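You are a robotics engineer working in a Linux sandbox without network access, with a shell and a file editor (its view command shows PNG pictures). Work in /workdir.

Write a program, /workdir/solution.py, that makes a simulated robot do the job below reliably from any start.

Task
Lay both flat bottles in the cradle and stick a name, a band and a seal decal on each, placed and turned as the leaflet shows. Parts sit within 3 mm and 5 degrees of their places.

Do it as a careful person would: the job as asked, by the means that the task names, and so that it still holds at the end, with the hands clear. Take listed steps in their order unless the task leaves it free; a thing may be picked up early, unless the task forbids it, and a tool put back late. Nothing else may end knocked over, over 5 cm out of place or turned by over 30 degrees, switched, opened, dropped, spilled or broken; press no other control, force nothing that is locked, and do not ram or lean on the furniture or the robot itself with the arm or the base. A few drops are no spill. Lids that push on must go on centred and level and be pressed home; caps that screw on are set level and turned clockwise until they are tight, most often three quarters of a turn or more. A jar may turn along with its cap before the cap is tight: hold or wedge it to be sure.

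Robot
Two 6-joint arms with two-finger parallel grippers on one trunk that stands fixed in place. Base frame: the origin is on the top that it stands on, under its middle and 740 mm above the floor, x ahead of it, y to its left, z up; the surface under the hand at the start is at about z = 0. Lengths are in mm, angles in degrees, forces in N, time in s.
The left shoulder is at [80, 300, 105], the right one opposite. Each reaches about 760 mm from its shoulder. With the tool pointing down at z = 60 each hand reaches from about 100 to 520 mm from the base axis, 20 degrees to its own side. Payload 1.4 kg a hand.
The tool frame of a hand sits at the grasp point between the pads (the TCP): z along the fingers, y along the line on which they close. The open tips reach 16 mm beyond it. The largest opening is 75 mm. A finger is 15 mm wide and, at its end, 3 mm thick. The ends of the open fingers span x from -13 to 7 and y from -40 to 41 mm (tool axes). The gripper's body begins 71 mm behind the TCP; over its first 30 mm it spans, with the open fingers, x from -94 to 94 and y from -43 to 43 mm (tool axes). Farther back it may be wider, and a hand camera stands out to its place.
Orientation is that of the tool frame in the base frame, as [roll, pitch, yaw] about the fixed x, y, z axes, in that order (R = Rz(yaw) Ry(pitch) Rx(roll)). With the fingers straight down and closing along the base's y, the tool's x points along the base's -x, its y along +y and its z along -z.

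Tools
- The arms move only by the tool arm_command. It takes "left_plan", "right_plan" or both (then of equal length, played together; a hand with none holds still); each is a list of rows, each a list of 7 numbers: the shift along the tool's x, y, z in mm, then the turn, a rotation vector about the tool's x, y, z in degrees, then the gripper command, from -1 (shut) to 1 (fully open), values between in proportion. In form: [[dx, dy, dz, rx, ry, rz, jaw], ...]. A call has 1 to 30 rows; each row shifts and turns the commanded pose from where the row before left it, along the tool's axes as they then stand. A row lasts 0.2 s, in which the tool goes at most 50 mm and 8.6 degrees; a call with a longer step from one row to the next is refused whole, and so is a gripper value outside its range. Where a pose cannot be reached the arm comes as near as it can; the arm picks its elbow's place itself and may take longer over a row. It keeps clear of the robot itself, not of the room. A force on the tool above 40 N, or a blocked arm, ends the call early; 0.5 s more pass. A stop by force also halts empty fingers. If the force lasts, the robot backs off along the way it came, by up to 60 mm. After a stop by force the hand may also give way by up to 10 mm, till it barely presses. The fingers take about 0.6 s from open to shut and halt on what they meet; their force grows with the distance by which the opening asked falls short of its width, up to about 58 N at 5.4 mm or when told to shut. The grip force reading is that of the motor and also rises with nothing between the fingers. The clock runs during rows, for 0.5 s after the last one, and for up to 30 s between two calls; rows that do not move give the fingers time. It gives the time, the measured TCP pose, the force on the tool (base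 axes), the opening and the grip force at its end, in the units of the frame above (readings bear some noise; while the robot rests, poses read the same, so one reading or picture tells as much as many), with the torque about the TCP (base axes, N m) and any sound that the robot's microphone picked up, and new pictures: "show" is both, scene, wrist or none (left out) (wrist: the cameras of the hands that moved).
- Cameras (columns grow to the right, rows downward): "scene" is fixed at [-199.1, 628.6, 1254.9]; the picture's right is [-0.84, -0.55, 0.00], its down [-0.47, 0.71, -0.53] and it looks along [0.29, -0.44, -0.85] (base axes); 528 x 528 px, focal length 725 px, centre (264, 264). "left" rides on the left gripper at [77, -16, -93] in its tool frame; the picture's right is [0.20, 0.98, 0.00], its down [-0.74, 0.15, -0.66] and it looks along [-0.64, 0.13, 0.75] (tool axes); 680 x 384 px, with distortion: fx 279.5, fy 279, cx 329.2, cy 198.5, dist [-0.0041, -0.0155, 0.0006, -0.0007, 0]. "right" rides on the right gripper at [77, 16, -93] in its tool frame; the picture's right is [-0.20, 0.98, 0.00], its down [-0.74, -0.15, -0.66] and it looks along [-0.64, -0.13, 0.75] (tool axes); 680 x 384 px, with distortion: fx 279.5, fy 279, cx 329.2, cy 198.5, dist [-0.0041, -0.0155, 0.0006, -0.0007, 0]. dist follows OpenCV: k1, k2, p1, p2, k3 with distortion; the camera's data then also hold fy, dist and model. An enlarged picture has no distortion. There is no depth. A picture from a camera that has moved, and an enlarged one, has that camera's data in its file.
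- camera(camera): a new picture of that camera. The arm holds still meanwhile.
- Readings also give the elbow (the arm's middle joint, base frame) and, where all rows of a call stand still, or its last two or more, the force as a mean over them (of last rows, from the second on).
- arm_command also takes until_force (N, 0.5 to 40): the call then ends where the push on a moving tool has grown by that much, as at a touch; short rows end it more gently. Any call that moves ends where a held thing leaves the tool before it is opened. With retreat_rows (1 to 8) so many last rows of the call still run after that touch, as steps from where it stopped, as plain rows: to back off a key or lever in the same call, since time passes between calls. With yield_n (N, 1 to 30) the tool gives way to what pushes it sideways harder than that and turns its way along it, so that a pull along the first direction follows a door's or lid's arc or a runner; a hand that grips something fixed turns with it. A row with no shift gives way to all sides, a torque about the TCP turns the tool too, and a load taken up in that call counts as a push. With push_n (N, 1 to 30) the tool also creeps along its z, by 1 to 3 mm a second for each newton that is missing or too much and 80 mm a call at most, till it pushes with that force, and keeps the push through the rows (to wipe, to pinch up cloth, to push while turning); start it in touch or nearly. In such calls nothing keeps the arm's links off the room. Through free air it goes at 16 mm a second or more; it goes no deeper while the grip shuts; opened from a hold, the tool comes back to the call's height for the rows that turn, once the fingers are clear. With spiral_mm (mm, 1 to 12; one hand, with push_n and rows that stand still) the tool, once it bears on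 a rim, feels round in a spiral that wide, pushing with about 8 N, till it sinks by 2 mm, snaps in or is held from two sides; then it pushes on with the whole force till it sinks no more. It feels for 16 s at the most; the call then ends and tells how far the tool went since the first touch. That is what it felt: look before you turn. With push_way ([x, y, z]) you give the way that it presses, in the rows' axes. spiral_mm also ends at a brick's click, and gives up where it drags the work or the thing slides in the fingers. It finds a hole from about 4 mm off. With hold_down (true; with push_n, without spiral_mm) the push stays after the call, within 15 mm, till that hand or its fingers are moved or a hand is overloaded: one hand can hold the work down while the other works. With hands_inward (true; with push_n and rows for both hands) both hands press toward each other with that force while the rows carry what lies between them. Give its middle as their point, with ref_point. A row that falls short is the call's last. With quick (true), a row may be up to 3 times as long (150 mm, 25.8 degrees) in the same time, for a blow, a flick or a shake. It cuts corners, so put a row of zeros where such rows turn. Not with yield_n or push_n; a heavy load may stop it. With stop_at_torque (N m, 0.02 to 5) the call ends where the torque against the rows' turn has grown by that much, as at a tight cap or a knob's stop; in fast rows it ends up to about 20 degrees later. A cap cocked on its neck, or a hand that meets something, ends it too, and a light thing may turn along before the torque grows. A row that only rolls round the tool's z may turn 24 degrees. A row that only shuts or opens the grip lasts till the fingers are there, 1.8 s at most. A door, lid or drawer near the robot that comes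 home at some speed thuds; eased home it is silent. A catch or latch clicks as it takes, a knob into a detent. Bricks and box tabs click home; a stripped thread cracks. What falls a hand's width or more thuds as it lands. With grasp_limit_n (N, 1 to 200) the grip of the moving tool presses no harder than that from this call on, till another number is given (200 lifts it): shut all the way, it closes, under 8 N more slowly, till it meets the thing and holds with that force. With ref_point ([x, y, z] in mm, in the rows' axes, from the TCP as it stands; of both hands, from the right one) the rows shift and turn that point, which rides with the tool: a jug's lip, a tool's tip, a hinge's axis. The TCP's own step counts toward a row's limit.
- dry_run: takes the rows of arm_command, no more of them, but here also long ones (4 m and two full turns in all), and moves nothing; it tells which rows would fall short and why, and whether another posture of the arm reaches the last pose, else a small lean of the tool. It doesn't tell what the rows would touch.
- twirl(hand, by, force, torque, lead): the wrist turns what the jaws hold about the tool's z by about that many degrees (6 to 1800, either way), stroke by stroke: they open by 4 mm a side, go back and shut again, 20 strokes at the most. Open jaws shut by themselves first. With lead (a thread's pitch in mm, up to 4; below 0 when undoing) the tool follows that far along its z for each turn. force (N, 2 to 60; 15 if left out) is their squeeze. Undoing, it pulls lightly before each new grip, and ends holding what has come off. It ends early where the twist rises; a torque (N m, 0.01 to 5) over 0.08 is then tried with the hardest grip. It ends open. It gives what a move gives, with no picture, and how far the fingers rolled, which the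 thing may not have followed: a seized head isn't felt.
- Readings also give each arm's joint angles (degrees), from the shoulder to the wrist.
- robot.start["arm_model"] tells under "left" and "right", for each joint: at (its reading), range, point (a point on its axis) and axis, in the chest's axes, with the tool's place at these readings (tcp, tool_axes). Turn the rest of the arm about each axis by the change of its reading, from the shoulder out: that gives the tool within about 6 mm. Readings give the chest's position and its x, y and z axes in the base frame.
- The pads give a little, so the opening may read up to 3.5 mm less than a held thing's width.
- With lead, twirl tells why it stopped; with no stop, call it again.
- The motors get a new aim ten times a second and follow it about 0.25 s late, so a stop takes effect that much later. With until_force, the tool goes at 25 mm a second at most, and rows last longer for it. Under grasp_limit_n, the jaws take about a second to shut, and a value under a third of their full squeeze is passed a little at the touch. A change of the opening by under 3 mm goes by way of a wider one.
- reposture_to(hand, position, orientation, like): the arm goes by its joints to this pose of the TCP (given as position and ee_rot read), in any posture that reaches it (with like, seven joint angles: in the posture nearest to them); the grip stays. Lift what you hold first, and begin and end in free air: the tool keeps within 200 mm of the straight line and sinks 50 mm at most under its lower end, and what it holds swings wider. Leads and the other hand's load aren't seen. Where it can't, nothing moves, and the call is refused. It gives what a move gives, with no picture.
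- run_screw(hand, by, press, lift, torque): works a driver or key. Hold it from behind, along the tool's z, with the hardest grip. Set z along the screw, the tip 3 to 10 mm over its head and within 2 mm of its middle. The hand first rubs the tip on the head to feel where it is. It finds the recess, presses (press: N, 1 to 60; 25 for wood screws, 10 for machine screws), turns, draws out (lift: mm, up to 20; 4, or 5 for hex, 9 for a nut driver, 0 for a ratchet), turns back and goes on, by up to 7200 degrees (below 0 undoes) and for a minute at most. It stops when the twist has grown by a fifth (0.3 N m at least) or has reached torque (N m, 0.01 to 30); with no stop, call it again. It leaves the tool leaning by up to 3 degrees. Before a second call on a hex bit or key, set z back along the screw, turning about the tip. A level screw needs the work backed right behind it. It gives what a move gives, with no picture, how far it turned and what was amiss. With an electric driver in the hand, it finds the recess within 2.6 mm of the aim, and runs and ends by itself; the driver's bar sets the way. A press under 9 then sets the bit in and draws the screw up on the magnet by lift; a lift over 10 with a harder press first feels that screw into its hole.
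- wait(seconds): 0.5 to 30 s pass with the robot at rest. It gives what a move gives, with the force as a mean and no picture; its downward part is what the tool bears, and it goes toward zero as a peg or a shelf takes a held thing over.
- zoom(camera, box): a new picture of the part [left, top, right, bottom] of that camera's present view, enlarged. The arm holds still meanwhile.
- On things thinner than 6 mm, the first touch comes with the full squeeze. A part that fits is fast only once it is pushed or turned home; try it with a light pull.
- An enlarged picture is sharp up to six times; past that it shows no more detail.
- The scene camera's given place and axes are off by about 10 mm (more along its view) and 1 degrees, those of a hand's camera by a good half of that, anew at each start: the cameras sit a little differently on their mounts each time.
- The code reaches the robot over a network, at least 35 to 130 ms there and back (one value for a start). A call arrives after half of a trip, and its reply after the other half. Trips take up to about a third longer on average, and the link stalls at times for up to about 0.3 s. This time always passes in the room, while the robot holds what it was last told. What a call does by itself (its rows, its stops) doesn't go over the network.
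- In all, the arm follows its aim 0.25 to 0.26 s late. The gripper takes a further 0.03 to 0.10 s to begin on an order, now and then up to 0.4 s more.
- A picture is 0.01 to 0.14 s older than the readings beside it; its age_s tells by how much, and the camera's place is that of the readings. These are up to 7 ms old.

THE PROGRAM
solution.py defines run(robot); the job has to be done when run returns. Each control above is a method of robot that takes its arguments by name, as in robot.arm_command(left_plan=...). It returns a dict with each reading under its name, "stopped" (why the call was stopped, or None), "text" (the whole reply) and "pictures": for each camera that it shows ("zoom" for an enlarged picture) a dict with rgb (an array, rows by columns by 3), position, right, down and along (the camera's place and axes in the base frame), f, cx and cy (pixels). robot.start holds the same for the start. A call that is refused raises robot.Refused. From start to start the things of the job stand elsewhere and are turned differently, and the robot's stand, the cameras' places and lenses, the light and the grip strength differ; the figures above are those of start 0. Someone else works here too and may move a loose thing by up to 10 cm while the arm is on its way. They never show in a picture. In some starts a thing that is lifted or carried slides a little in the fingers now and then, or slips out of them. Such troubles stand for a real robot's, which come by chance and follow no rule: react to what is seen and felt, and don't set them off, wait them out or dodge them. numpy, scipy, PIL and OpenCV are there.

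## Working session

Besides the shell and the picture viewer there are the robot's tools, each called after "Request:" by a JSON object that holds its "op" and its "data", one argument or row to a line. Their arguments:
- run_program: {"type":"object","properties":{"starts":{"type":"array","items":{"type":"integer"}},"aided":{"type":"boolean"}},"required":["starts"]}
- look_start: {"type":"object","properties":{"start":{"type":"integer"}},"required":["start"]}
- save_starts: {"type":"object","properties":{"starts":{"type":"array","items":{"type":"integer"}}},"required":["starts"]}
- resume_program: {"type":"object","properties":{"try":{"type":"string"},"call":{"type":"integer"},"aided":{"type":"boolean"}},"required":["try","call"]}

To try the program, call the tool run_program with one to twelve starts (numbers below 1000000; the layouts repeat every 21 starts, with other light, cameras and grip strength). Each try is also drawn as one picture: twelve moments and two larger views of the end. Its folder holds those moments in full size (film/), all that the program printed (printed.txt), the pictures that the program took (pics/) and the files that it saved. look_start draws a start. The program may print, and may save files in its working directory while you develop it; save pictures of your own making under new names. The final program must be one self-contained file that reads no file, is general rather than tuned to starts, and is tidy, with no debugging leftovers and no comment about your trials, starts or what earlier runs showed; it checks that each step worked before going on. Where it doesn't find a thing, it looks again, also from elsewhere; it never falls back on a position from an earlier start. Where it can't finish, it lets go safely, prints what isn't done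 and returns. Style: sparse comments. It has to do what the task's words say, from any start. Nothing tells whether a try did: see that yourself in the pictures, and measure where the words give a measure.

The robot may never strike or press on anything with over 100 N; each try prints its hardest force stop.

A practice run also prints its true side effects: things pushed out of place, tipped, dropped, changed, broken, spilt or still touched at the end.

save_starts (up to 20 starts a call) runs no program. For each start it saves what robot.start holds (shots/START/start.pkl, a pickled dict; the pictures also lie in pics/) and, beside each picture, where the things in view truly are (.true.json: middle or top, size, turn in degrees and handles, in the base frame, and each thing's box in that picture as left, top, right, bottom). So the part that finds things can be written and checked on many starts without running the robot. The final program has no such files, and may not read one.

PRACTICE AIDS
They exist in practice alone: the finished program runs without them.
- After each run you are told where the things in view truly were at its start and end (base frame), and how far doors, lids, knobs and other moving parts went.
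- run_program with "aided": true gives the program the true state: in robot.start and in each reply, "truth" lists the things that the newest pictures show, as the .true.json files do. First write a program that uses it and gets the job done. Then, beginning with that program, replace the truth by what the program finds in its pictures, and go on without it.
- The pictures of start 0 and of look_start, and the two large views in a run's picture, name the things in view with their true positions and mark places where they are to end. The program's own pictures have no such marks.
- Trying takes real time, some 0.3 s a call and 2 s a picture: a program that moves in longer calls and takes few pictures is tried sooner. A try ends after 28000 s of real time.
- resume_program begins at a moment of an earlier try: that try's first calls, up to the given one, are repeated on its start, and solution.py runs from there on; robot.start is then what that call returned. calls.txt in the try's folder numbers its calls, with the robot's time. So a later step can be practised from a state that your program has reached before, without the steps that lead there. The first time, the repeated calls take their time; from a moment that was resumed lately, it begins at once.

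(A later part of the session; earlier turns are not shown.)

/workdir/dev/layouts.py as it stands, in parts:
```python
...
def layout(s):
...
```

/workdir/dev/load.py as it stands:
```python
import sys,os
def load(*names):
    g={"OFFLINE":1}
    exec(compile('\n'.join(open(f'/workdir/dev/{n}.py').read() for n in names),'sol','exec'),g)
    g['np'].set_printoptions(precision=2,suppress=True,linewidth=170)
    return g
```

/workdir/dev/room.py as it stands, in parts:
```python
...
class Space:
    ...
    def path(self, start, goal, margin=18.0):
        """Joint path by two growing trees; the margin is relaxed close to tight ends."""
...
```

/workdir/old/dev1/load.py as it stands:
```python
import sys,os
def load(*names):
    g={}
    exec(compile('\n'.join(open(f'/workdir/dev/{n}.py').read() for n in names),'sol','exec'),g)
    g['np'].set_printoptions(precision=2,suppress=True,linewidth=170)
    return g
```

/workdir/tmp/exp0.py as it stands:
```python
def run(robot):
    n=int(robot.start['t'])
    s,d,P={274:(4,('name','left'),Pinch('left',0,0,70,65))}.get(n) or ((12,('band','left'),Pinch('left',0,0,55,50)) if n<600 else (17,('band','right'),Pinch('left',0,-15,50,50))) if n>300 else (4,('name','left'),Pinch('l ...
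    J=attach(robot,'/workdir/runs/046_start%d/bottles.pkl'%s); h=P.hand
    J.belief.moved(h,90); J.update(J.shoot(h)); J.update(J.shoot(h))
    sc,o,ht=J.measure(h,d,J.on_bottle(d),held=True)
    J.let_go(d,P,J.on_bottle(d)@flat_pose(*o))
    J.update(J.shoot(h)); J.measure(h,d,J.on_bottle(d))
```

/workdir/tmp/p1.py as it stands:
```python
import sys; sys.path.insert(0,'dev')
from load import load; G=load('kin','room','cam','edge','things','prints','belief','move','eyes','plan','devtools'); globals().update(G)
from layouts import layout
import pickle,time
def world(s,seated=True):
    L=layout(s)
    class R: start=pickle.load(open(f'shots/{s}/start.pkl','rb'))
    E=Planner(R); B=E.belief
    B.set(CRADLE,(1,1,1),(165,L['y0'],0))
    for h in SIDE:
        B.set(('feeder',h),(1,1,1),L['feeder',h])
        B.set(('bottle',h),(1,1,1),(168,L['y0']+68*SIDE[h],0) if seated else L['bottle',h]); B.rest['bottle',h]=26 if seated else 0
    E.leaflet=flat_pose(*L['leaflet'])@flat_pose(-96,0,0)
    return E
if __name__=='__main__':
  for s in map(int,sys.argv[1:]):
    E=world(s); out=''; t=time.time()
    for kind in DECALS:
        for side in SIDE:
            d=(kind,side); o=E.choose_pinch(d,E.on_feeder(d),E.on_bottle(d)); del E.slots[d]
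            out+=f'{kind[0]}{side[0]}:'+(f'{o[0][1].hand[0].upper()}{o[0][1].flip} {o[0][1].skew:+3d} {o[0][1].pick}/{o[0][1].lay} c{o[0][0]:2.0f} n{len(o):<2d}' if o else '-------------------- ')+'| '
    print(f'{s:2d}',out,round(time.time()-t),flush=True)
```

View /workdir/tmp/a.png

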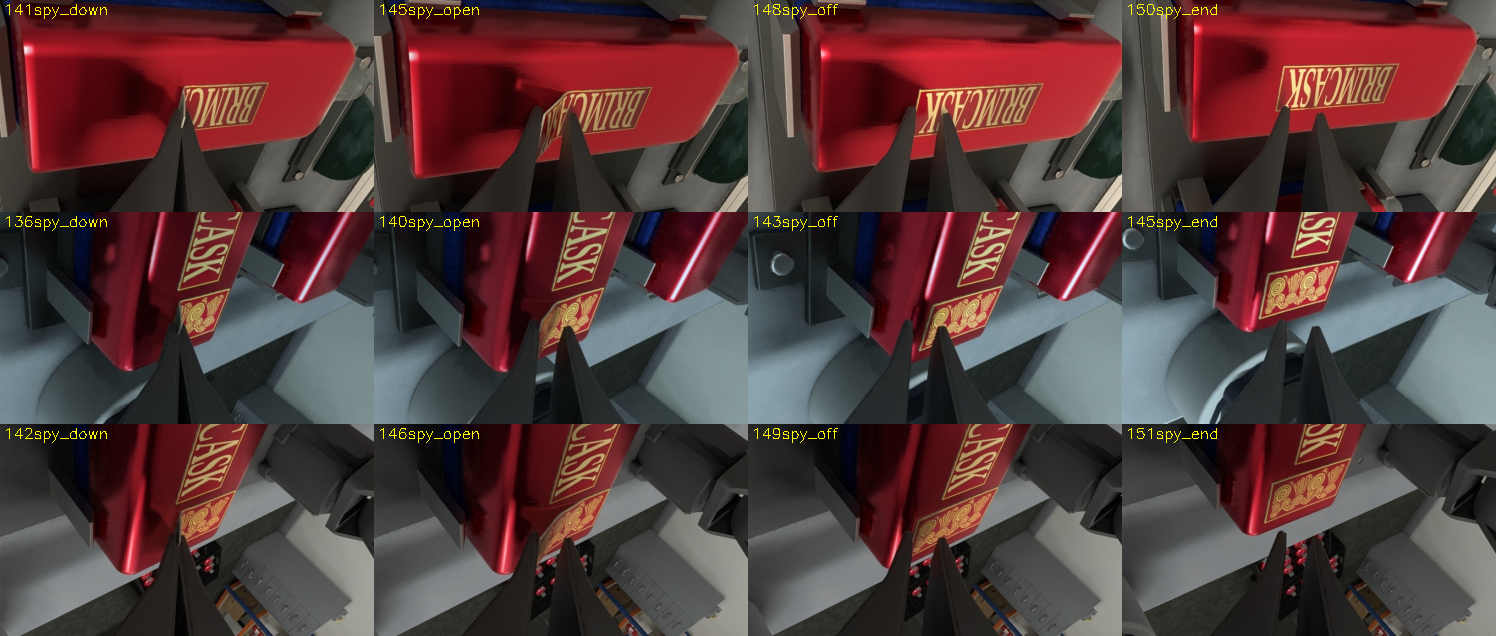

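```bash
cd /workdir && (python tmp/p1.py 0 1 2 3 4 5 6 7 8 9 > tmp/t1.txt &  python tmp/p1.py 10 11 12 13 14 15 16 17 18 19 > tmp/t2.txt; wait); cat tmp/t1.txt tmp/t2.txt; cat dev/layouts.py; python - <<'F'
import sys; sys.path.insert(0,'dev')
from layouts import layout
for s in range(20):
    L=layout(s); print(s,L['y0'],[tuple(round(x) for x in L['feeder',h]) for h in('left','right')],[round(x) for x in L['leaflet']])
F
```

```text
 0 nl:R1  +0 50/65 c 9 n2 | nr:R1  +0 75/65 c27 n2 | bl:L0  +0 50/50 c 0 n4 | br:R1  +0 70/85 c49 n2 | sl:L0  +0 50/50 c10 n6 | sr:R0 +30 65/70 c39 n4 |  6
 1 nl:R1  +0 50/55 c 9 n2 | nr:R1  +0 50/65 c 6 n2 | bl:L0  +0 50/50 c 0 n3 | br:L0 -15 50/50 c 8 n4 | sl:L0  +0 50/80 c32 n5 | sr:R0 +30 50/70 c23 n5 |  5
 2 nl:L0  +0 75/65 c29 n1 | nr:R1  +0 75/65 c27 n2 | bl:L1 -15 70/55 c21 n5 | br:R1  +0 70/85 c53 n3 | sl:L0  +0 70/50 c21 n5 | sr:R0 +15 60/75 c27 n3 |  6
 3 nl:L0  +0 75/65 c37 n1 | nr:R1  +0 50/65 c11 n3 | bl:-------------------- | br:L0 -15 50/50 c 8 n6 | sl:L0  +0 65/50 c16 n3 | sr:L0 -15 60/40 c17 n3 |  6
 4 nl:L0  +0 75/65 c20 n1 | nr:R1  +0 55/65 c12 n2 | bl:L0  +0 70/50 c14 n6 | br:L0 -15 55/50 c 9 n3 | sl:L0 +15 55/50 c 6 n3 | sr:R0 +30 55/70 c24 n4 |  5
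 5 nl:L0  +0 50/65 c 6 n1 | nr:R1  +0 75/65 c36 n1 | bl:L0  +0 55/50 c 2 n6 | br:R1 -15 75/85 c83 n1 | sl:L0 +15 50/50 c 5 n3 | sr:-------------------- |  6
 6 nl:L0  +0 55/65 c 7 n2 | nr:R1  +0 65/65 c12 n1 | bl:L1  +0 50/55 c 1 n7 | br:L0 -15 70/50 c18 n4 | sl:L1  +0 55/50 c 1 n6 | sr:R1  +0 65/85 c35 n5 |  5
 7 nl:R1  +0 55/65 c19 n1 | nr:-------------------- | bl:L0  +0 75/50 c30 n3 | br:R0  +0 65/90 c54 n2 | sl:L0  +0 70/55 c26 n4 | sr:R0 +15 50/75 c25 n1 |  6
 8 nl:L0  +0 60/65 c10 n3 | nr:-------------------- | bl:L0  +0 65/60 c12 n5 | br:L0 -15 45/50 c18 n1 | sl:L0 +15 50/65 c17 n1 | sr:-------------------- |  6
 9 nl:-------------------- | nr:R1  +0 55/65 c12 n2 | bl:-------------------- | br:L0 -15 50/50 c 8 n4 | sl:L0 +15 70/50 c28 n2 | sr:R0 +30 50/70 c24 n4 |  5
10 nl:L0  +0 65/65 c12 n1 | nr:R1  +0 60/65 c14 n2 | bl:L0  +0 65/50 c 9 n7 | br:L0 -15 55/50 c 9 n3 | sl:L0 +15 60/50 c 8 n5 | sr:R1  +0 55/80 c26 n4 |  6
11 nl:L0  +0 60/65 c 9 n2 | nr:-------------------- | bl:L0  +0 60/60 c 6 n7 | br:L0 -15 40/50 c10 n4 | sl:L1 -15 65/50 c11 n4 | sr:-------------------- |  6
12 nl:L0  +0 50/65 c 6 n2 | nr:R1  +0 50/65 c11 n2 | bl:L0  +0 60/50 c 3 n4 | br:L0 -15 50/50 c24 n4 | sl:L0 +15 50/50 c 5 n4 | sr:R0 +30 50/70 c24 n4 |  6
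13 nl:R1 +15 50/50 c17 n2 | nr:R1  +0 50/65 c 6 n2 | bl:L0 +15 70/60 c29 n3 | br:L0 -15 50/50 c 8 n5 | sl:L0 +15 55/65 c23 n3 | sr:L0  +0 50/45 c 5 n4 |  5
14 nl:L0  +0 50/65 c 6 n2 | nr:R1  +0 75/65 c23 n1 | bl:L1  +0 50/55 c 1 n7 | br:L0 -15 50/50 c 8 n3 | sl:L1  +0 55/50 c 2 n5 | sr:R1 -15 75/90 c105 n1 |  6
15 nl:R1  +0 40/65 c19 n2 | nr:R1  +0 50/65 c11 n3 | bl:R1  +0 40/85 c51 n1 | br:L0 -15 50/50 c 8 n3 | sl:L0  +0 65/50 c16 n3 | sr:R0 +30 50/70 c24 n4 |  6
16 nl:L0  +0 75/65 c21 n2 | nr:L0  +0 35/60 c 9 n2 | bl:L1  +0 55/55 c 2 n6 | br:L0 -15 50/50 c 8 n5 | sl:L1  +0 70/50 c14 n6 | sr:L0  +0 30/45 c19 n4 |  6
17 nl:L0  +0 50/65 c 6 n1 | nr:R1  +0 65/65 c17 n3 | bl:L0  +0 50/50 c 0 n6 | br:L0 -15 50/50 c 8 n4 | sl:L0 +15 50/50 c 5 n5 | sr:R1  +0 65/80 c31 n4 |  6
18 nl:L0  +0 60/65 c 9 n3 | nr:R1  +0 60/65 c11 n1 | bl:L0  +0 65/60 c 9 n5 | br:R1  +0 55/85 c44 n4 | sl:L0 +15 50/65 c17 n1 | sr:R0 +30 55/75 c26 n5 |  6
19 nl:L0  +0 50/65 c 6 n2 | nr:R1  +0 70/65 c17 n1 | bl:L0  +0 65/60 c10 n4 | br:R1  +0 70/85 c53 n2 | sl:L0 +15 50/65 c25 n3 | sr:R1  +0 70/85 c45 n5 |  5
import json
import functools
@functools.cache
def layout(s):
    T={}
    for c in ['scene','left','right']:
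        for t in json.load(open(f'/workdir/shots/{s}/pics/000_{c}.true.json'))['things']:
            T[(t['name'],tuple(t['centre']))]=t
    L={'y0':{2:-60}.get(s)}
    for (n,c),t in T.items():
        if n=='decal squeegee': L['y0']=c[1]
    for (n,c),t in T.items():
        h='left' if c[1]>L['y0'] else 'right'
        if n=='decal feeder': L['feeder',h]=(c[0],c[1],t['yaw']+90)
        if n=='flat red bottle': L['bottle',h]=(c[0],c[1],t['yaw']+90)
        if n=='leaflet': L['leaflet']=(c[0],c[1],t['yaw']+90)
        for k in ('name','band','seal'):
            if n.endswith(k+' decal'): L[k,h]=c[:2]
    return L
0 -60.0 [(294, 105, 30), (244, -303, -13)] [511, -38, -7]
1 -10.0 [(289, 160, 37), (318, -244, -14)] [496, 77, -7]
2 -60 [(191, 183, -37), (256, -303, 14)] [488, -57, 4]
3 -60.0 [(174, 163, 9), (291, -209, -24)] [502, -46, 4]
4 -60.0 [(229, 176, -4), (299, -232, -7)] [512, -58, 3]
5 -10.0 [(296, 174, 6), (211, -250, 3)] [508, 80, -6]
6 40.0 [(297, 266, -16), (253, -196, 5)] [504, 72, 5]
7 -60.0 [(140, 148, 35), (264, -287, 37)] [485, -1, -7]
8 40.0 [(277, 193, 11), (156, -208, 1)] [448, 37, 1]
9 -60.0 [(158, 181, -2), (302, -307, -17)] [530, -30, 2]
10 -60.0 [(233, 173, -18), (293, -227, -7)] [492, -56, 3]
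11 40.0 [(289, 286, 17), (194, -183, -9)] [488, 77, 4]
12 -60.0 [(305, 176, 18), (313, -222, 9)] [530, -24, 1]
13 40.0 [(271, 241, 32), (323, -128, -12)] [513, 109, -1]
14 40.0 [(334, 247, -1), (237, -196, -13)] [507, 36, 1]
15 -60.0 [(177, 184, 30), (326, -224, -5)] [496, -4, -1]
16 40.0 [(256, 288, -17), (228, -195, -36)] [481, 42, -3]
17 -60.0 [(307, 181, 4), (283, -224, -16)] [525, 30, -2]
18 40.0 [(281, 190, 11), (260, -208, 22)] [496, 167, -5]
19 40.0 [(300, 204, 30), (188, -151, 28)] [516, 125, -1]
```

```bash
cd /workdir && ls && wc -l dev/*.py tmp/common.py && cat go.sh mk.sh tmp/common.py
```

```text
dev
go.sh
mk.sh
old
pics
runs
shots
solution.py
start0
tmp
    90 dev/arm0.py
   206 dev/belief.py
   110 dev/bottles.py
    46 dev/cam.py
   233 dev/decals.py
    98 dev/devtools.py
   100 dev/edge.py
   130 dev/eyes.py
   100 dev/kin.py
    19 dev/layouts.py
     6 dev/load.py
   185 dev/move.py
   205 dev/plan.py
    75 dev/prints.py
   246 dev/rig1.py
   129 dev/room.py
   121 dev/scout.py
   117 dev/things.py
    32 tmp/common.py
  2248 total
cd /workdir; sed 's/^def run(/def run0(/' tmp/exp0.py | cat tmp/common.py - > tmp/exp.py
cat >> tmp/exp.py <<'F'
def run(robot):
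    import traceback
    try: run0(robot)
    except Exception as e:
        print('EXC',repr(e)[:200],[(f.name,f.lineno) for f in traceback.extract_tb(e.__traceback__)][-4:])
F
sh mk.sh; python -c "import solution"
cd /workdir; for f in kin room cam edge things prints belief move eyes plan scout bottles decals $EXTRA devtools; do cat dev/$f.py; done > solution.py; cat tmp/exp.py >> solution.py; python -m pyflakes solution.py 2>/dev/null | head
class Dev(Labeller):
    def spy(self,tag,decal,h):
        v=self.shoot(h,apply(self.tool(h),[TIP+(i,j,k) for i in (-30,30) for j in (-25,25) for k in (-15,30)]))
        t=[x for x in truth(self,decal[0])]; p=self.tool(h)[:3,3]; t=min(t,key=lambda x:np.linalg.norm(np.array(x[1])-p)) if t else None
        keep('spy_'+tag,v.rgb); note('spy',tag,t and (np.array(t[1]).astype(int).tolist(),t[2],t[3]),'gap',self.opening(h),'tip',apply(self.tool(h),TIP).round(1),'F',self.reply[h+'_ft_force'])
def resume(robot,path):
    J=restore(Dev,robot,path)
    for h in SIDE:
        if h not in J.holding: J.cmd[h]=J.q(h); J.resync(h)
    return J
def release(J,decal,P,press,gap=6):
    h,kind=P.hand,decal[0]; F=fold_frame(J.on_bottle(decal),kind)
    if press: J.bear(h,press); J.spy('pressed',decal,h)
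    J.grip(h,gap); J.spy('open',decal,h); del J.holding[h]
    T=J.tool(h); z=apply(inv(F)@T,TIP)[2]
    T=shifted(T,*(F[:3,:3]@(-DECALS[kind].flap-4,0,max(0,6-z))))
    J.glide(h,[T],2); J.spy('off',decal,h)
    J.glide(h,[shifted(T,z=25)],5); J.update(J.shoot(h)); J.spy('end',decal,h); J.measure(h,decal,J.on_bottle(decal))
def attach(robot,path):
    J=restore(Dev,robot,path)
    for h in SIDE: J.cmd[h]=J.q(h); J.gap[h]=J.opening(h) if J.opening(h)>1 else 0
    J.adrift=set(); return J
def tr(J,decal,h):
    r=J.robot.zoom(camera=h,box=[250,150,420,246]); t=truth(J,decal[0]); p=J.tool(h)[:3,3]
    t=min(t,key=lambda x:np.linalg.norm(np.array(x[1])-p)) if t else None
    return t and (np.array(t[1]).astype(int).tolist(),t[2],t[3])
def creep(J,decal,h,d,n,tag=''):
    F=fold_frame(J.on_bottle(decal),decal[0])
    for k in range(n):
        T=shifted(forward(h,J.cmd[h]),*(F[:3,:3]@np.array(d,float))); q=inverse(h,T); J.send(h,[(q+J.cmd[h])/2,q,q,q])
        lag=F[:3,:3].T@tip_error(forward(h,J.q(h)),forward(h,J.cmd[h]))[:3]
        note('creep',tag,'tip',apply(inv(F)@J.tool(h),TIP).round(1),'lag',lag.round(1),(J.cmd[h]-J.q(h)).round(1),'F',(F[:3,:3].T@J.reply[h+'_ft_force']).round(1),tr(J,decal,h))
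```

```bash
cd /workdir && cat dev/kin.py dev/room.py dev/move.py
```

```text
import copy
import itertools
import math
from collections import namedtuple

import cv2
import numpy as np
from scipy.optimize import least_squares
from scipy.spatial.transform import Rotation

SIDE = {"left": 1, "right": -1}
OTHER = {"left": "right", "right": "left"}
LIMITS = np.array([[-148, 148], [-88, 118], [2, 175], [-88, 88], [2, 178], [-118, 118]], float)
WRIST_TO_TCP = np.array([44.0, 0.0, 166.3])


def rot(axis, deg):
    c, s = math.cos(math.radians(deg)), math.sin(math.radians(deg))
    if axis == "x":
        return np.array([[1, 0, 0], [0, c, -s], [0, s, c]])
    if axis == "y":
        return np.array([[c, 0, s], [0, 1, 0], [-s, 0, c]])
    return np.array([[c, -s, 0], [s, c, 0], [0, 0, 1]])


def pose(R=None, p=(0, 0, 0)):
    T = np.eye(4)
    if R is not None:
        T[:3, :3] = R
    T[:3, 3] = p
    return T


def flat_pose(x, y, yaw, z=0.0):
    return pose(rot("z", yaw), (x, y, z))


def inv(T):
    return pose(T[:3, :3].T, -T[:3, :3].T @ T[:3, 3])


def apply(T, pts):
    return np.asarray(pts, float) @ T[:3, :3].T + T[:3, 3]


def twist(v):
    """Pose from a shift (mm) and a rotation vector (degrees)."""
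    return pose(cv2.Rodrigues(np.radians(np.asarray(v[3:6], float)))[0], v[:3])


def untwist(T):
    return np.r_[T[:3, 3], np.degrees(Rotation.from_matrix(T[:3, :3]).as_rotvec())]


def yaw_of(T):
    return math.degrees(math.atan2(T[1, 0], T[0, 0]))


def wrap(deg):
    return (deg + 180.0) % 360.0 - 180.0


def link_frames(hand, q):
    """Frames after each joint, and the tool frame."""
    s = SIDE[hand]
    T1 = pose(rot("z", -s * q[0]), (60, 300 * s, 105))
    T2 = T1 @ pose(rot("y", q[1]), (20, 0, 0))
    T3 = T2 @ pose(rot("y", q[2]), (0, 0, 264))
    T4 = T3 @ pose(rot("y", q[3]), (-60, 0, 245))
    T5 = T4 @ pose(rot("x", s * (90 - q[4])), (0, 0, 74))
    T6 = T5 @ pose(rot("z", -s * q[5]))
    return [T1, T2, T3, T4, T5, T6, T6 @ pose(None, WRIST_TO_TCP)]


def forward(hand, q):
    return link_frames(hand, q)[-1]


def inverse(hand, T):
    """Joint angles with the elbow up, or None where the wrist is out of reach."""
    s = SIDE[hand]
    w = T[:3, 3] - T[:3, :3] @ WRIST_TO_TCP - (60, 300 * s, 105)
    az = math.degrees(math.atan2(w[1], w[0]))
    M = rot("z", -az) @ T[:3, :3]
    side = math.degrees(math.asin(np.clip(-M[1, 2], -1, 1)))
    pitch = math.degrees(math.atan2(M[0, 2], M[2, 2]))
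    pitch = (pitch + 30) % 360 - 30
    roll = math.degrees(math.atan2(M[1, 0], M[1, 1]))
    r = math.hypot(w[0], w[1]) - 20 - 74 * math.sin(math.radians(pitch))
    z = w[2] - 74 * math.cos(math.radians(pitch))
    a, b, d = 264.0, math.hypot(60, 245), math.hypot(r, z)
    if not abs(a - b) + 1 < d < a + b - 1:
        return None
    q2 = math.degrees(math.atan2(r, z) - math.acos((a * a + d * d - b * b) / (2 * a * d)))
    q3 = math.degrees(math.acos((d * d - a * a - b * b) / (2 * a * b)) + math.atan2(60, 245))
    return np.array([-s * az, q2, q3, pitch - q2 - q3, 90 - s * side, -s * roll])


def joint_room(q):
    return -99.0 if q is None else float(min((q - LIMITS[:, 0]).min(), (LIMITS[:, 1] - q).min()))


# ---------------------------------------------------------------- clearance and paths

LINK_BALLS = [  # frame index, centre, radius
    (0, (0, 0, -65), 45), (0, (12, 0, -5), 50),
    (1, (0, 0, 55), 38), (1, (0, 0, 100), 34), (1, (0, 0, 145), 34), (1, (0, 0, 190), 36), (1, (0, 0, 230), 42),
    (2, (0, 0, 0), 48), (2, (-45, 0, 45), 42), (2, (-60, 0, 95), 30), (2, (-60, 0, 140), 28),
    (2, (-60, 0, 185), 30), (3, (0, 0, 0), 42), (3, (-35, 0, 40), 26), (3, (-58, 0, 74), 34),
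    (3, (-82, 0, 74), 33), (5, (0, 0, 0), 34), (5, (0, 0, 32), 31), (5, (0, 0, 60), 31),
]
BODY_BALLS = [((x, y, -80), 15) for x in (-78, -52, -27, -3) for y in (-30, 0, 30)] + [
    ((-78, 0, -103), 16), ((5, 0, -120), 9), ((30, -6, -114), 9), ((55, -12, -108), 11), ((82, -17, -100), 19)]
BLADE_BALLS = [((1, 1.5, 11), 6), ((-1, 2, 1), 8), ((-3, 3, -11), 10), ((-3, 5, -26), 10), ((-18, 5, -26), 10),
               ((-3, 8, -43), 11), ((-28, 8, -43), 13), ((-3, 10, -60), 12), ((-28, 10, -60), 13),
               ((-52, 10, -58), 13), ((-75, 10, -64), 11)]
MAST = np.array([(0, 0, 10, 52), (0, 0, 55, 42)] + [(-0.36 * (z - 70), 0, z, 27) for z in range(90, 560, 30)], float)
N_LINK = len(LINK_BALLS)
N_TIP = 10  # the last balls are the ends of the two fingers
_link_frame = np.array([b[0] for b in LINK_BALLS])
_link_point = np.array([b[1] for b in LINK_BALLS], float)


def hand_balls(hand, gap):
    blades = [(c[0], s * (c[1] + gap / 2), c[2], r) for c, r in BLADE_BALLS[::-1] for s in (1, -1)]
    return np.array([(c[0], c[1] * SIDE[hand], c[2], r) for c, r in BODY_BALLS] + blades, float)


def arm_balls(hand, q, tool):
    F = np.array(link_frames(hand, q))
    G = F[_link_frame]
    links = np.einsum("nij,nj->ni", G[:, :3, :3], _link_point) + G[:, :3, 3]
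    return np.c_[np.r_[links, apply(F[-1], tool[:, :3])], np.r_[[b[2] for b in LINK_BALLS], tool[:, 3]]]


def ball_gaps(a, b):
    d = np.sqrt(((a[:, None, :3] - b[None, :, :3]) ** 2).sum(2))
    return (d - a[:, 3:] - b[:, 3]).min(1)


class Space:
    """Free space of one arm among boxes (pose, half sizes), the mast, the table and the other arm."""

    def __init__(self, hand, boxes, other, tool, base=np.eye(4), bias=np.zeros(6)):
        self.hand, self.tool, self.base, self.bias = hand, tool, base, bias
        self.into = np.array([inv(T) for T, _ in boxes])
        self.half = np.array([h for _, h in boxes], float)
        self.fixed = np.r_[MAST, other]

    def distance(self, p):
        out = np.abs(p @ self.into[:, :3, :3].transpose(0, 2, 1) + self.into[:, None, :3, 3]) - self.half[:, None]
        d = np.linalg.norm(np.maximum(out, 0), axis=2) + np.minimum(out.max(2), 0)
        return np.minimum(d.min(0), p[:, 2])

    def room_gaps(self, q):
        b = arm_balls(self.hand, q + self.bias, self.tool)[2:]
        return self.distance(apply(self.base, b[:, :3])) - b[:, 3]

    def robot_gaps(self, q):
        b = arm_balls(self.hand, q, self.tool)
        gaps = ball_gaps(b[2:], self.fixed)
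        gaps[11:] = np.minimum(gaps[11:], ball_gaps(b[13:], b[:7]))
        gaps[N_LINK - 2:] = np.minimum(gaps[N_LINK - 2:], ball_gaps(b[N_LINK:], b[7:11]))
        return gaps

    def clearance(self, q, tips=True):
        if joint_room(q) < 1.5:
            return -99.0
        room = self.room_gaps(q)
        return float(min(room.min() if tips else room[:-N_TIP].min(), self.robot_gaps(q).min() - 4))

    def line_free(self, a, b, need):
        n = int(np.abs((b - a) * (1, 1, 1, 0.7, 0.5, 0.4)).max() / 1.6) + 1
        order = sorted(range(1, n + 1), key=lambda k: -(k & -k))
        return all(self.clearance(a + (b - a) * k / n) >= need(a + (b - a) * k / n) for k in order)

    def path(self, start, goal, margin=18.0):
        """Joint path by two growing trees; the margin is relaxed close to tight ends."""
        ends = [(q, min(self.clearance(q), margin) - 1.5) for q in (start, goal)]

        def need(q):
            return min([margin] + [c + 0.8 * max(np.abs(q - e).max() - 3, 0) for e, c in ends])

        if self.line_free(start, goal, need):
            return [start, goal]
        rng = np.random.default_rng(1)
        low = np.maximum(np.minimum(start, goal) - (35, 45, 35, 50, 40, 50), LIMITS[:, 0] + 4)
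        high = np.minimum(np.maximum(start, goal) + (35, 15, 25, 25, 40, 50), LIMITS[:, 1] - 4)
        trees = [([start], [-1]), ([goal], [-1])]

        def grow(tree, target, reach):
            nodes, parents = tree
            i = int(np.argmin(np.linalg.norm(np.array(nodes) - target, axis=1)))
            step = target - nodes[i]
            new = nodes[i] + step * min(1.0, reach / (np.linalg.norm(step) + 1e-9))
            if not self.line_free(nodes[i], new, need):
                return False
            nodes.append(new)
            parents.append(i)
            return True

        def chain(tree):
            i, out = len(tree[0]) - 1, []
            while i >= 0:
                out.append(tree[0][i])
                i = tree[1][i]
            return out

        for k in range(900):
            a, b = trees[k % 2], trees[1 - k % 2]
            if grow(a, rng.uniform(low, high), rng.choice((12, 30, 60))) and grow(b, a[0][-1], 1e3):
                way = chain(trees[0])[::-1] + chain(trees[1])[1:]
                break
        else:
            return None
        for _ in range(25):
            if len(way) < 3:
                break
            i, j = sorted(rng.choice(len(way) - 1, 2, replace=False))
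            a, b = (way[n] + (way[n + 1] - way[n]) * rng.choice((0, rng.random(), 1)) for n in (i, j))
            if self.line_free(a, b, need):
                way = way[:i + 1] + [a, b] + way[j + 1:]
                way = [q for n, q in enumerate(way) if n == 0 or np.abs(q - way[n - 1]).max() > 1e-6]
        return way


def box(T, low, high):
    low, high = np.array(low, float), np.array(high, float)
    return T @ pose(None, (low + high) / 2), (high - low) / 2


# ---------------------------------------------------------------- moving the arms

TIP = np.array([-1.0, 0.0, 16.0])
SLACK = np.array([0.17, 0.38, 0.58, 0.6, 0.35, 0.29])  # how far each joint trails its command
DROOP = np.array([0.0, -0.05, -0.04, 0.0, 0.0, 0.0])
STIFFNESS = np.array([80.0, 80.0, 80.0, 10.0, 10.0, 10.0])  # N m per radian
JOINT_SETS = [list(c) for n in (1, 2, 3, 4, 6) for c in itertools.combinations(range(6), n)]


class Trouble(Exception):
    pass


def read_pose(reply, hand):
    R = Rotation.from_euler("xyz", reply[hand + "_ee_rot"], degrees=True).as_matrix()
    return pose(R, reply[hand + "_position"])


def read_joints(reply, hand):
    q = np.delete(np.array(reply[hand + "_joint angles"], float), 2)
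    solved = inverse(hand, read_pose(reply, hand))
    return q if solved is None or np.abs(solved - q).max() > 0.5 else (q + solved) / 2


def tip_error(now, goal):
    turn = untwist(pose(goal[:3, :3] @ now[:3, :3].T))[3:]
    return np.r_[apply(goal, TIP) - apply(now, TIP), turn]


def shifted(T, x=0.0, y=0.0, z=0.0):
    return pose(None, (x, y, z)) @ T


class Arms:
    """Keeps track of both arms' commands and brings the tools to true poses."""

    def __init__(self, robot):
        self.robot, self.reply = robot, robot.start
        self.cmd = {h: self.q(h) for h in SIDE}
        self.gap = {h: self.opening(h) for h in SIDE}
        self.adrift = set(SIDE)
        self.lens = {h: View(robot.start["pictures"][h]) for h in SIDE}
        self.belief = Belief({h: inv(read_pose(self.reply, h)) @ self.lens[h].told for h in SIDE})

    def q(self, h):
        return read_joints(self.reply, h)

    def opening(self, h):
        return self.reply[h + "_finger_gap"]

    def stance(self, h):
        return Stance(h, self.q(h), self.cmd[h] - self.q(h), self.opening(h))

    def tool(self, h):
        return self.belief.tool(self.stance(h))

    def rows(self, h, start, plan, gaps):
        """Rows as the robot rounds them, and the command that they truly lead to."""
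        aim, rows = forward(h, start), []
        for q, gap in zip(plan, gaps):
            v = untwist(inv(aim) @ forward(h, q))
            v = np.r_[v[:3].round(1), v[3:].round(2)]
            aim = aim @ twist(v)
            rows.append([*map(float, v), float(min(1.0, gap / 37.5 - 1))])
        end = inverse(h, aim)
        return rows, plan[-1] if end is None or np.abs(end - plan[-1]).max() > 0.5 else end

    def send(self, h, plan, gaps=None, **options):
        """Plays joint commands, one a row; tells whether the arm went through with them."""
        gaps = [self.gap[h]] * len(plan) if gaps is None else gaps
        before, done = self.q(h), True
        for k in range(0, len(plan), 30):
            rows, self.cmd[h] = self.rows(h, self.cmd[h], plan[k:k + 30], gaps[k:k + 30])
            self.reply = self.robot.arm_command(**{h + "_plan": rows}, **options)
            self.gap[h] = gaps[k + len(rows) - 1]
            if self.reply["stopped"] or "out of reach" in self.reply["text"]:
                note("stopped:", self.reply["stopped"] or self.reply["text"].split("out of reach")[-1][40:150].replace("\n", " "))
                self.cmd[h], done = self.q(h), False
                self.adrift.add(h)
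                break
        self.belief.moved(h, np.abs(self.q(h) - before).max())
        return done

    def grip(self, h, gap, **options):
        self.send(h, [self.cmd[h]], [gap], **options)

    def resync(self, h):
        """Rows are relative, so after a stop the command is set anew as an absolute pose."""
        T = forward(h, self.cmd[h])
        position, angles = T[:3, 3].round(), Rotation.from_matrix(T[:3, :3]).as_euler("xyz", degrees=True).round(1)
        q = inverse(h, pose(Rotation.from_euler("xyz", angles, degrees=True).as_matrix(), position))
        if q is None:
            return
        try:
            self.reply = self.robot.reposture_to(hand=h, position=position.tolist(), orientation=angles.tolist(),
                                                 like=np.insert(q, 2, 0).tolist())
            self.cmd[h] = q
            self.adrift.discard(h)
        except self.robot.Refused:
            pass

    def follow(self, h, way, mm=35.0):
        """Goes along a path that is straight in the joints."""
        plan = []
        for a, b in zip(way, way[1:]):
            n = int(np.abs(b - a).max() / 8) + 1
            while True:
                qs = [a + (b - a) * k / n for k in range(1, n + 1)]
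                steps = np.array(self.rows(h, a, qs, [0] * n)[0])
                if (np.linalg.norm(steps[:, :3], axis=1).max() < mm
                        and np.linalg.norm(steps[:, 3:6], axis=1).max() < 8.2):
                    break
                n += 1
            plan += qs
        done = self.send(h, plan + plan[-1:])
        if done and h in self.adrift:
            self.resync(h)
        return done

    def glide(self, h, targets, mm=5.0, gaps=None, **options):
        """Goes in straight lines through true poses, each joint led by its slack. Gaps: one for each pose."""
        A, at, cmd, plan = self.tool(h), self.q(h), self.cmd[h], []
        for T in targets:
            v = untwist(inv(A) @ T)
            n = 1 if gaps else int(max(np.linalg.norm(v[:3]) / mm, np.linalg.norm(v[3:]) / 4)) + 1
            for k in range(1, n + 1):
                q = self.belief.joints(h, A @ twist(v * k / n), cmd - at)
                if joint_room(q) < 0.3 or np.abs(q - at).max() > 25:
                    raise Trouble("a pose is out of reach")
                moving = np.abs(q - at) > 0.15
                cmd = np.where(moving, q + np.sign(q - at) * SLACK + DROOP, cmd)
                at = np.where(moving, q, at)
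                plan.append(np.clip(cmd, LIMITS[:, 0] + 0.3, LIMITS[:, 1] - 0.3))
            A = T
        if gaps:
            return self.send(h, plan + plan[-1:], [self.gap[h], *gaps], **options)
        return self.send(h, plan + plan[-1:], **options)

    def settle(self, h, T, tol=0.9, tries=8):
        """Nudges as few joints as will do, since each one moves in small jerks. Gives the tip's distance."""
        weight = np.array([1, 1, 1, 0.55, 0.55, 0.55])
        for left in range(tries, -1, -1):
            miss = tip_error(self.tool(h), T)
            off = np.linalg.norm(miss[:3])
            if not left or off > 15 or (off < tol and np.linalg.norm(miss[3:]) < 1.5):
                note("  settle", tries - left, miss.round(1))
                return off
            q, best = self.q(h), (np.inf, None)
            J = np.array([tip_error(forward(h, q), forward(h, q + e * 0.01)) * 100 * weight for e in np.eye(6)]).T
            for joints in JOINT_SETS:
                A, step = J[:, joints], np.zeros(6)
                step[joints] = np.linalg.solve(A.T @ A + 0.05 * np.eye(len(joints)), A.T @ (miss * weight))
                cost = np.sum((J @ step - miss * weight) ** 2) + 0.13 ** 2 * np.sum(A ** 2)
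                if cost < best[0] and np.abs(step[joints]).min() > 0.12 and joint_room(q + step) > 1.1:
                    best = cost, step
            if best[1] is None:
                return off
            step, lag = best[1], self.cmd[h] - q - DROOP
            lead = np.maximum(SLACK, np.sign(step) * lag - 0.5 * np.abs(step)) * np.sign(step)
            cmd = q + DROOP + np.where(step != 0, step + lead, np.clip(lag, -0.6 * SLACK, 0.6 * SLACK))
            if not self.send(h, [cmd, cmd]):
                return off

    def bear(self, h, newtons):
        """Presses the fingertips straight down where they stand. Gives the force felt."""
        q = self.q(h)
        sink = np.array([tip_error(forward(h, q + e * 0.01), forward(h, q))[2] * 100 for e in np.eye(6)])
        give = np.degrees(np.degrees(sink * newtons / 1000) / STIFFNESS)
        give = np.clip(q + give + np.tanh(give / 0.3) * SLACK, LIMITS[:, 0] + 0.3, LIMITS[:, 1] - 0.3) - q
        n = int(np.abs(give).max() / 2) + 3
        self.send(h, [q + give * min(k / n, 1) for k in range(1, n + 4)])
        note("  bear", self.reply[h + "_ft_force"], tip_error(forward(h, q), forward(h, self.q(h))).round(1))
        return self.reply[h + "_ft_force"][2]

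    def ease(self, h):
        q, give = self.q(h), self.cmd[h] - self.q(h)
        n = int(np.abs(give).max() / 2) + 3
        self.send(h, [q + give * k / n for k in range(n - 1, -1, -1)])

    def reach(self, h, T, mm=5.0, tol=0.9, tries=8):
        if not self.glide(h, [T], mm):
            raise Trouble("the %s arm was stopped" % h)
        return self.settle(h, T, tol, tries)
```

```bash
cd /workdir && cat dev/plan.py
```

```text
# ---------------------------------------------------------------- choosing grips

Pinch = namedtuple("Pinch", "hand flip skew pick lay")
Grasp = namedtuple("Grasp", "hand flip lean along")
PARK = np.array([-50, -15, 85, 70, 90, 0.0])
SEAT_X, SEAT_Z, BOTTLE_TOP, HOVER = 3.2, 26.0, 34.0, 42.0
DEPTH = 7.0
FINGER_EDGES = np.array([(x, y, z) for z in range(16, -36, -6) for y in (0, 2 + (16 - z) * 0.17)
                         for x in (6, -7 - (16 - z) * 0.6 - max(-6 - z, 0) * 0.3)])


def parked_balls(hand):
    return arm_balls(hand, PARK, hand_balls(hand, 75))


def finger_points(gap):
    return np.concatenate([(FINGER_EDGES + (0, gap / 2, 0)) * (1, s, 1) for s in (1, -1)])


def pinch_pose(frame, pinch, pitch, x, z, gap):
    """Tool pose with the lower finger's tip at (x, z) of a frame whose x runs along the decal, away from the hand."""
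    R = rot("y", pitch) @ np.array([[0, 0, 1], [1, 0, 0], [0, 1, 0]]) @ rot("y", pinch.skew) @ rot("z", 180 * pinch.flip)
    return frame @ pose(R, (x, 0, z) + rot("y", pitch)[:, 2] * gap / 2 - R @ TIP)


def fold_frame(T, kind):
    """From a decal's middle to the line along which its pinched flap folds up."""
    return T @ pose(None, (DECALS[kind].flap - DECALS[kind].length / 2, 0, 0))


def ray(pitch):
    return np.array([-math.cos(math.radians(pitch)), math.sin(math.radians(pitch))])


def pinch_depth(kind, pitch, skew):
    """Opening for the scoop, and how far the flap's end reaches past the middle of the fingertips."""
    flap, (back, up), corner = DECALS[kind].flap, ray(pitch), 6 * abs(math.sin(math.radians(skew)))
    depth = min(DEPTH, flap - 3.5 - corner, (-2 * flap * math.sin(math.radians(pitch - 10)) * back - 2) / up - corner)
    return ((depth + corner) * up + 2) / -back, depth


def scoop_path(kind, pitch, skew):
    """Opening, and places of the lower fingertip from behind the flap's end until the flap is ready to be pinched.

    The jaws are to meet a little above the fold, so that they lift it instead of driving it into the liner."""
    flap, (gap, depth) = DECALS[kind].flap, pinch_depth(kind, pitch, skew)
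    raised = pitch - math.degrees(math.asin((gap / 2 - 1.5) / flap))
    way = [flap * ray(raised * t) - depth * ray(pitch) for t in np.linspace(0, 1, 4)]
    return gap, [way[0] - (6, 0), *way]


def fold_path(kind, pitch, stand):
    """Places of the fingertips from where the held decal lies flat up to where only its far end touches.

    From the third on, the decal is too steep for its glue to take."""
    third, way = DECALS[kind].flap, [stand * ray(pitch)]
    for far, drag in zip((0, *np.linspace(18, pitch, 4)), (0, 0, 1.5, 3.5, 6)):
        way.append((2 * third + drag, 0) + third * (ray(far) + ray((pitch + 2 * far) / 3)) + way[0])
    return way


def skim_height(pitch, skew):
    """Height of the lower fingertip's inner edge as the finger just clears a surface."""
    back, up = ray(pitch)
    return 0.3 - 2 * back + 6 * abs(math.sin(math.radians(skew))) * up


class Planner(Eyes):
    """Knows the room and chooses how to hold things."""

    def boxes(self, without=None):
        thing, here, out = self.belief.thing, np.eye(4), []
        out.append(box(here, (480, -700, 0), (700, 700, 72)))
        if self.leaflet is None:
            out.append(box(pose(rot("y", 27), (345, 0, 0)), (0, -420, -20), (100, 420, 300)))
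        else:
            out.append(box(self.leaflet @ pose(rot("y", 27)), (0, -214, -20), (100, 214, 300)))
        if any(key not in self.belief.known and key != without for key in THINGS):
            out.append(box(here, (60, -600, 0), (480, 600, 78)))
        for key in self.things():
            if key == CRADLE:
                out.append(box(thing(key), (-96, -112, 0), (92, 112, BED_Z)))
                out.append(box(thing(key), (138, -60, 0), (162, 60, 56)))
                out += [box(thing(key), (x0, -112, 0), (x1, 112, 44)) for x0, x1 in ((-93, -62), (30, 80))]
            elif key[0] == "feeder":
                out.append(box(thing(key), (FEEDER_EDGE, -66, 0), (41, 66, LINER_Z)))
                out += [box(self.on_feeder(decal), (-DECALS[decal[0]].length / 2, -11, -1), (0, 11, 0.5))
                        for decal, (side, _) in self.slots.items() if side == key[1] and decal != without]
            elif key != without:
                out.append(box(thing(key), (-87, -29, 0), (87, 29, BOTTLE_TOP)))
        return out

    def space(self, h, gap=None, without=None, other=None):
        tool = hand_balls(h, self.gap[h] if gap is None else gap)
        if h in self.holding:
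            tool, without = np.r_[self.holding[h][1], tool], self.holding[h][0]
        other = self.body(OTHER[h]) if other is None else other
        B = self.belief
        return Space(h, self.boxes(without), other, tool, B.base(h, B.x), B.bias(self.stance(h), B.x))

    def on_feeder(self, decal):
        side, T = self.slots[decal]
        return self.belief.thing(("feeder", side)) @ T

    def on_bottle(self, decal):
        d = DECALS[decal[0]]
        return self.belief.thing(("bottle", decal[1])) @ flat_pose(d.along, 0, d.turn, BOTTLE_TOP + 0.3)

    def seat(self, side):
        return self.belief.thing(CRADLE) @ pose(None, (SEAT_X, SIDE[side] * BED_Y, SEAT_Z))

    def strain(self, h, steps, without=None):
        """How awkward the worst of some (pose, gap) is for the arm: 0 if easy, None if out of the question."""
        parked, worst, spaces = parked_balls(OTHER[h]), 0.0, {}
        qs = [self.belief.joints(h, T) for T, _ in steps]
        if min(map(joint_room, qs)) < 1.8:
            return None
        for q, (T, gap) in zip(qs, steps):
            if gap not in spaces:
                spaces[gap] = self.space(h, gap, without, parked)
            room, robot = spaces[gap].room_gaps(q)[:-N_TIP].min(), spaces[gap].robot_gaps(q).min()
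            fingers = spaces[gap].distance(apply(T, finger_points(gap))).min()
            if room < 6 or robot < 11 or fingers < 0.4:
                return None
            worst = max(worst, max(20 - room, 0) + max(28 - robot, 0) + 2 * max(8 - joint_room(q), 0))
        return worst

    def best_pitch(self, decal, pinch, place, picking):
        """The least awkward pitch at which to take a decal from a place or to lay it there, and its cost."""
        kind, best = decal[0], (np.inf, None)
        for pitch in sorted(range(30, 76 if picking else 91, 5), key=lambda p: abs(p - 48)):
            price, (gap, depth) = 0.02 * (pitch - 48) ** 2, pinch_depth(kind, pitch, pinch.skew)
            flap = DECALS[kind].flap
            stand = flap - pinch_depth(kind, 50, pinch.skew)[1]
            flat = stand * ray(pitch)
            if picking:
                way = scoop_path(kind, pitch, pinch.skew)[1]
                tips = [(tip, gap) for tip in (way[0] + 22 * ray(pitch), way[0], way[1], way[-1])]
                tips += [(flat, 0), (flat + (0, DECALS[kind].length * 0.8), 0)]
                price += 4 * max(6 - depth - 3 * abs(math.sin(math.radians(pinch.skew))), 0) ** 2
            else:
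                skim = (-flap - 4, skim_height(pitch, pinch.skew))
                tips = [(flat, 0), (fold_path(kind, pitch, stand)[-1] + (0, 20), 0), (skim, 12)]
            if price < best[0] and (depth > 1 or not picking):
                steps = [(pinch_pose(fold_frame(place, kind), pinch, pitch, *tip, gap), gap) for tip, gap in tips]
                strain = self.strain(pinch.hand, steps, decal)
                if strain is not None and price + strain < best[0]:
                    best = price + strain, pitch
        return best

    def choose_pinch(self, decal, source, goal):
        options = []
        for h, flip, skew in itertools.product(SIDE, (0, 1), range(-60, 61, 15)):
            pinch = Pinch(h, flip, skew, 0, 0)
            cost, lay = self.best_pitch(decal, pinch, goal, False)
            more, pick = (0, None) if lay is None else self.best_pitch(decal, pinch, source, True)
            if pick is not None:
                options.append((cost + more + 0.35 * abs(skew) + 3 * (h != decal[1]), Pinch(h, flip, skew, pick, lay)))
        return sorted(options)

    def grasp_pose(self, bottle, grasp):
        R = rot("y", 180 + grasp.lean) @ rot("z", 180 * grasp.flip)
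        return bottle @ pose(R, (grasp.along, 0, 22.5))

    def grasp_strain(self, key, bottle, grasp):
        T = self.grasp_pose(bottle, grasp)
        return self.strain(grasp.hand, [(T, 75), (shifted(T, z=HOVER), 75)], key)

    def choose_grasp(self, key, goal):
        options = []
        for h, flip, lean, along in itertools.product(SIDE, (0, 1), range(-36, 37, 9), (-10, -30, 8)):
            grasp = Grasp(h, flip, lean, along)
            cost = 0.25 * abs(lean) + 0.5 * abs(along + 10) + 4 * flip + 3 * (h != key[1])
            for place in (self.belief.thing(key), goal):
                strain = self.grasp_strain(key, place, grasp)
                if strain is None:
                    break
                cost += strain
            else:
                options.append((cost, grasp))
        return sorted(options)

    def viewpoint(self, h, points, dist, steep=50, away=()):
        """Joints from which the hand's camera has the points in sight, if possible not from the places `away`."""
        mount, lens, middle, options = self.belief.mount(h), self.lens[h], points.mean(0), []
        mask, now, rng = finger_mask(lens, mount, self.gap[h], 4), self.q(h), self.rng
        for _ in range(3000):
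            tilt, far = rng.uniform(0, steep), rng.uniform(0.85, 1.3)
            D = rot("z", rng.uniform(0, 360)) @ rot("y", 180 - tilt)
            R = D @ rot("z", rng.uniform(0, 360)) @ rot("x", rng.uniform(-25, 8)) @ rot("y", rng.uniform(-22, 22))
            C = pose(R, middle - D[:, 2] * far * dist)
            q = inverse(h, C @ inv(mount))
            if joint_room(q) > 4:
                uv = lens.pixel(apply(inv(C), points))
                seen = (lens.inside(uv, 12) & (sample(mask, uv) < 0.5)).mean()
                crowd = sum(max(0.0, 1 - np.linalg.norm(C[:3, 3] - p) / (0.6 * dist)) for p in away)
                options.append((150 * (1 - seen) + 0.7 * tilt + 0.1 * np.abs(q - now).max() + 40 * abs(far - 1) + 80 * crowd, C))
        space = self.space(h, other=parked_balls(OTHER[h]))
        for cost, C in sorted(options, key=lambda o: o[0]):
            q = self.belief.joints(h, C @ inv(mount))
            if joint_room(q) > 3 and space.clearance(q) > 24:
                return cost, h, q
        return np.inf, h, None
```

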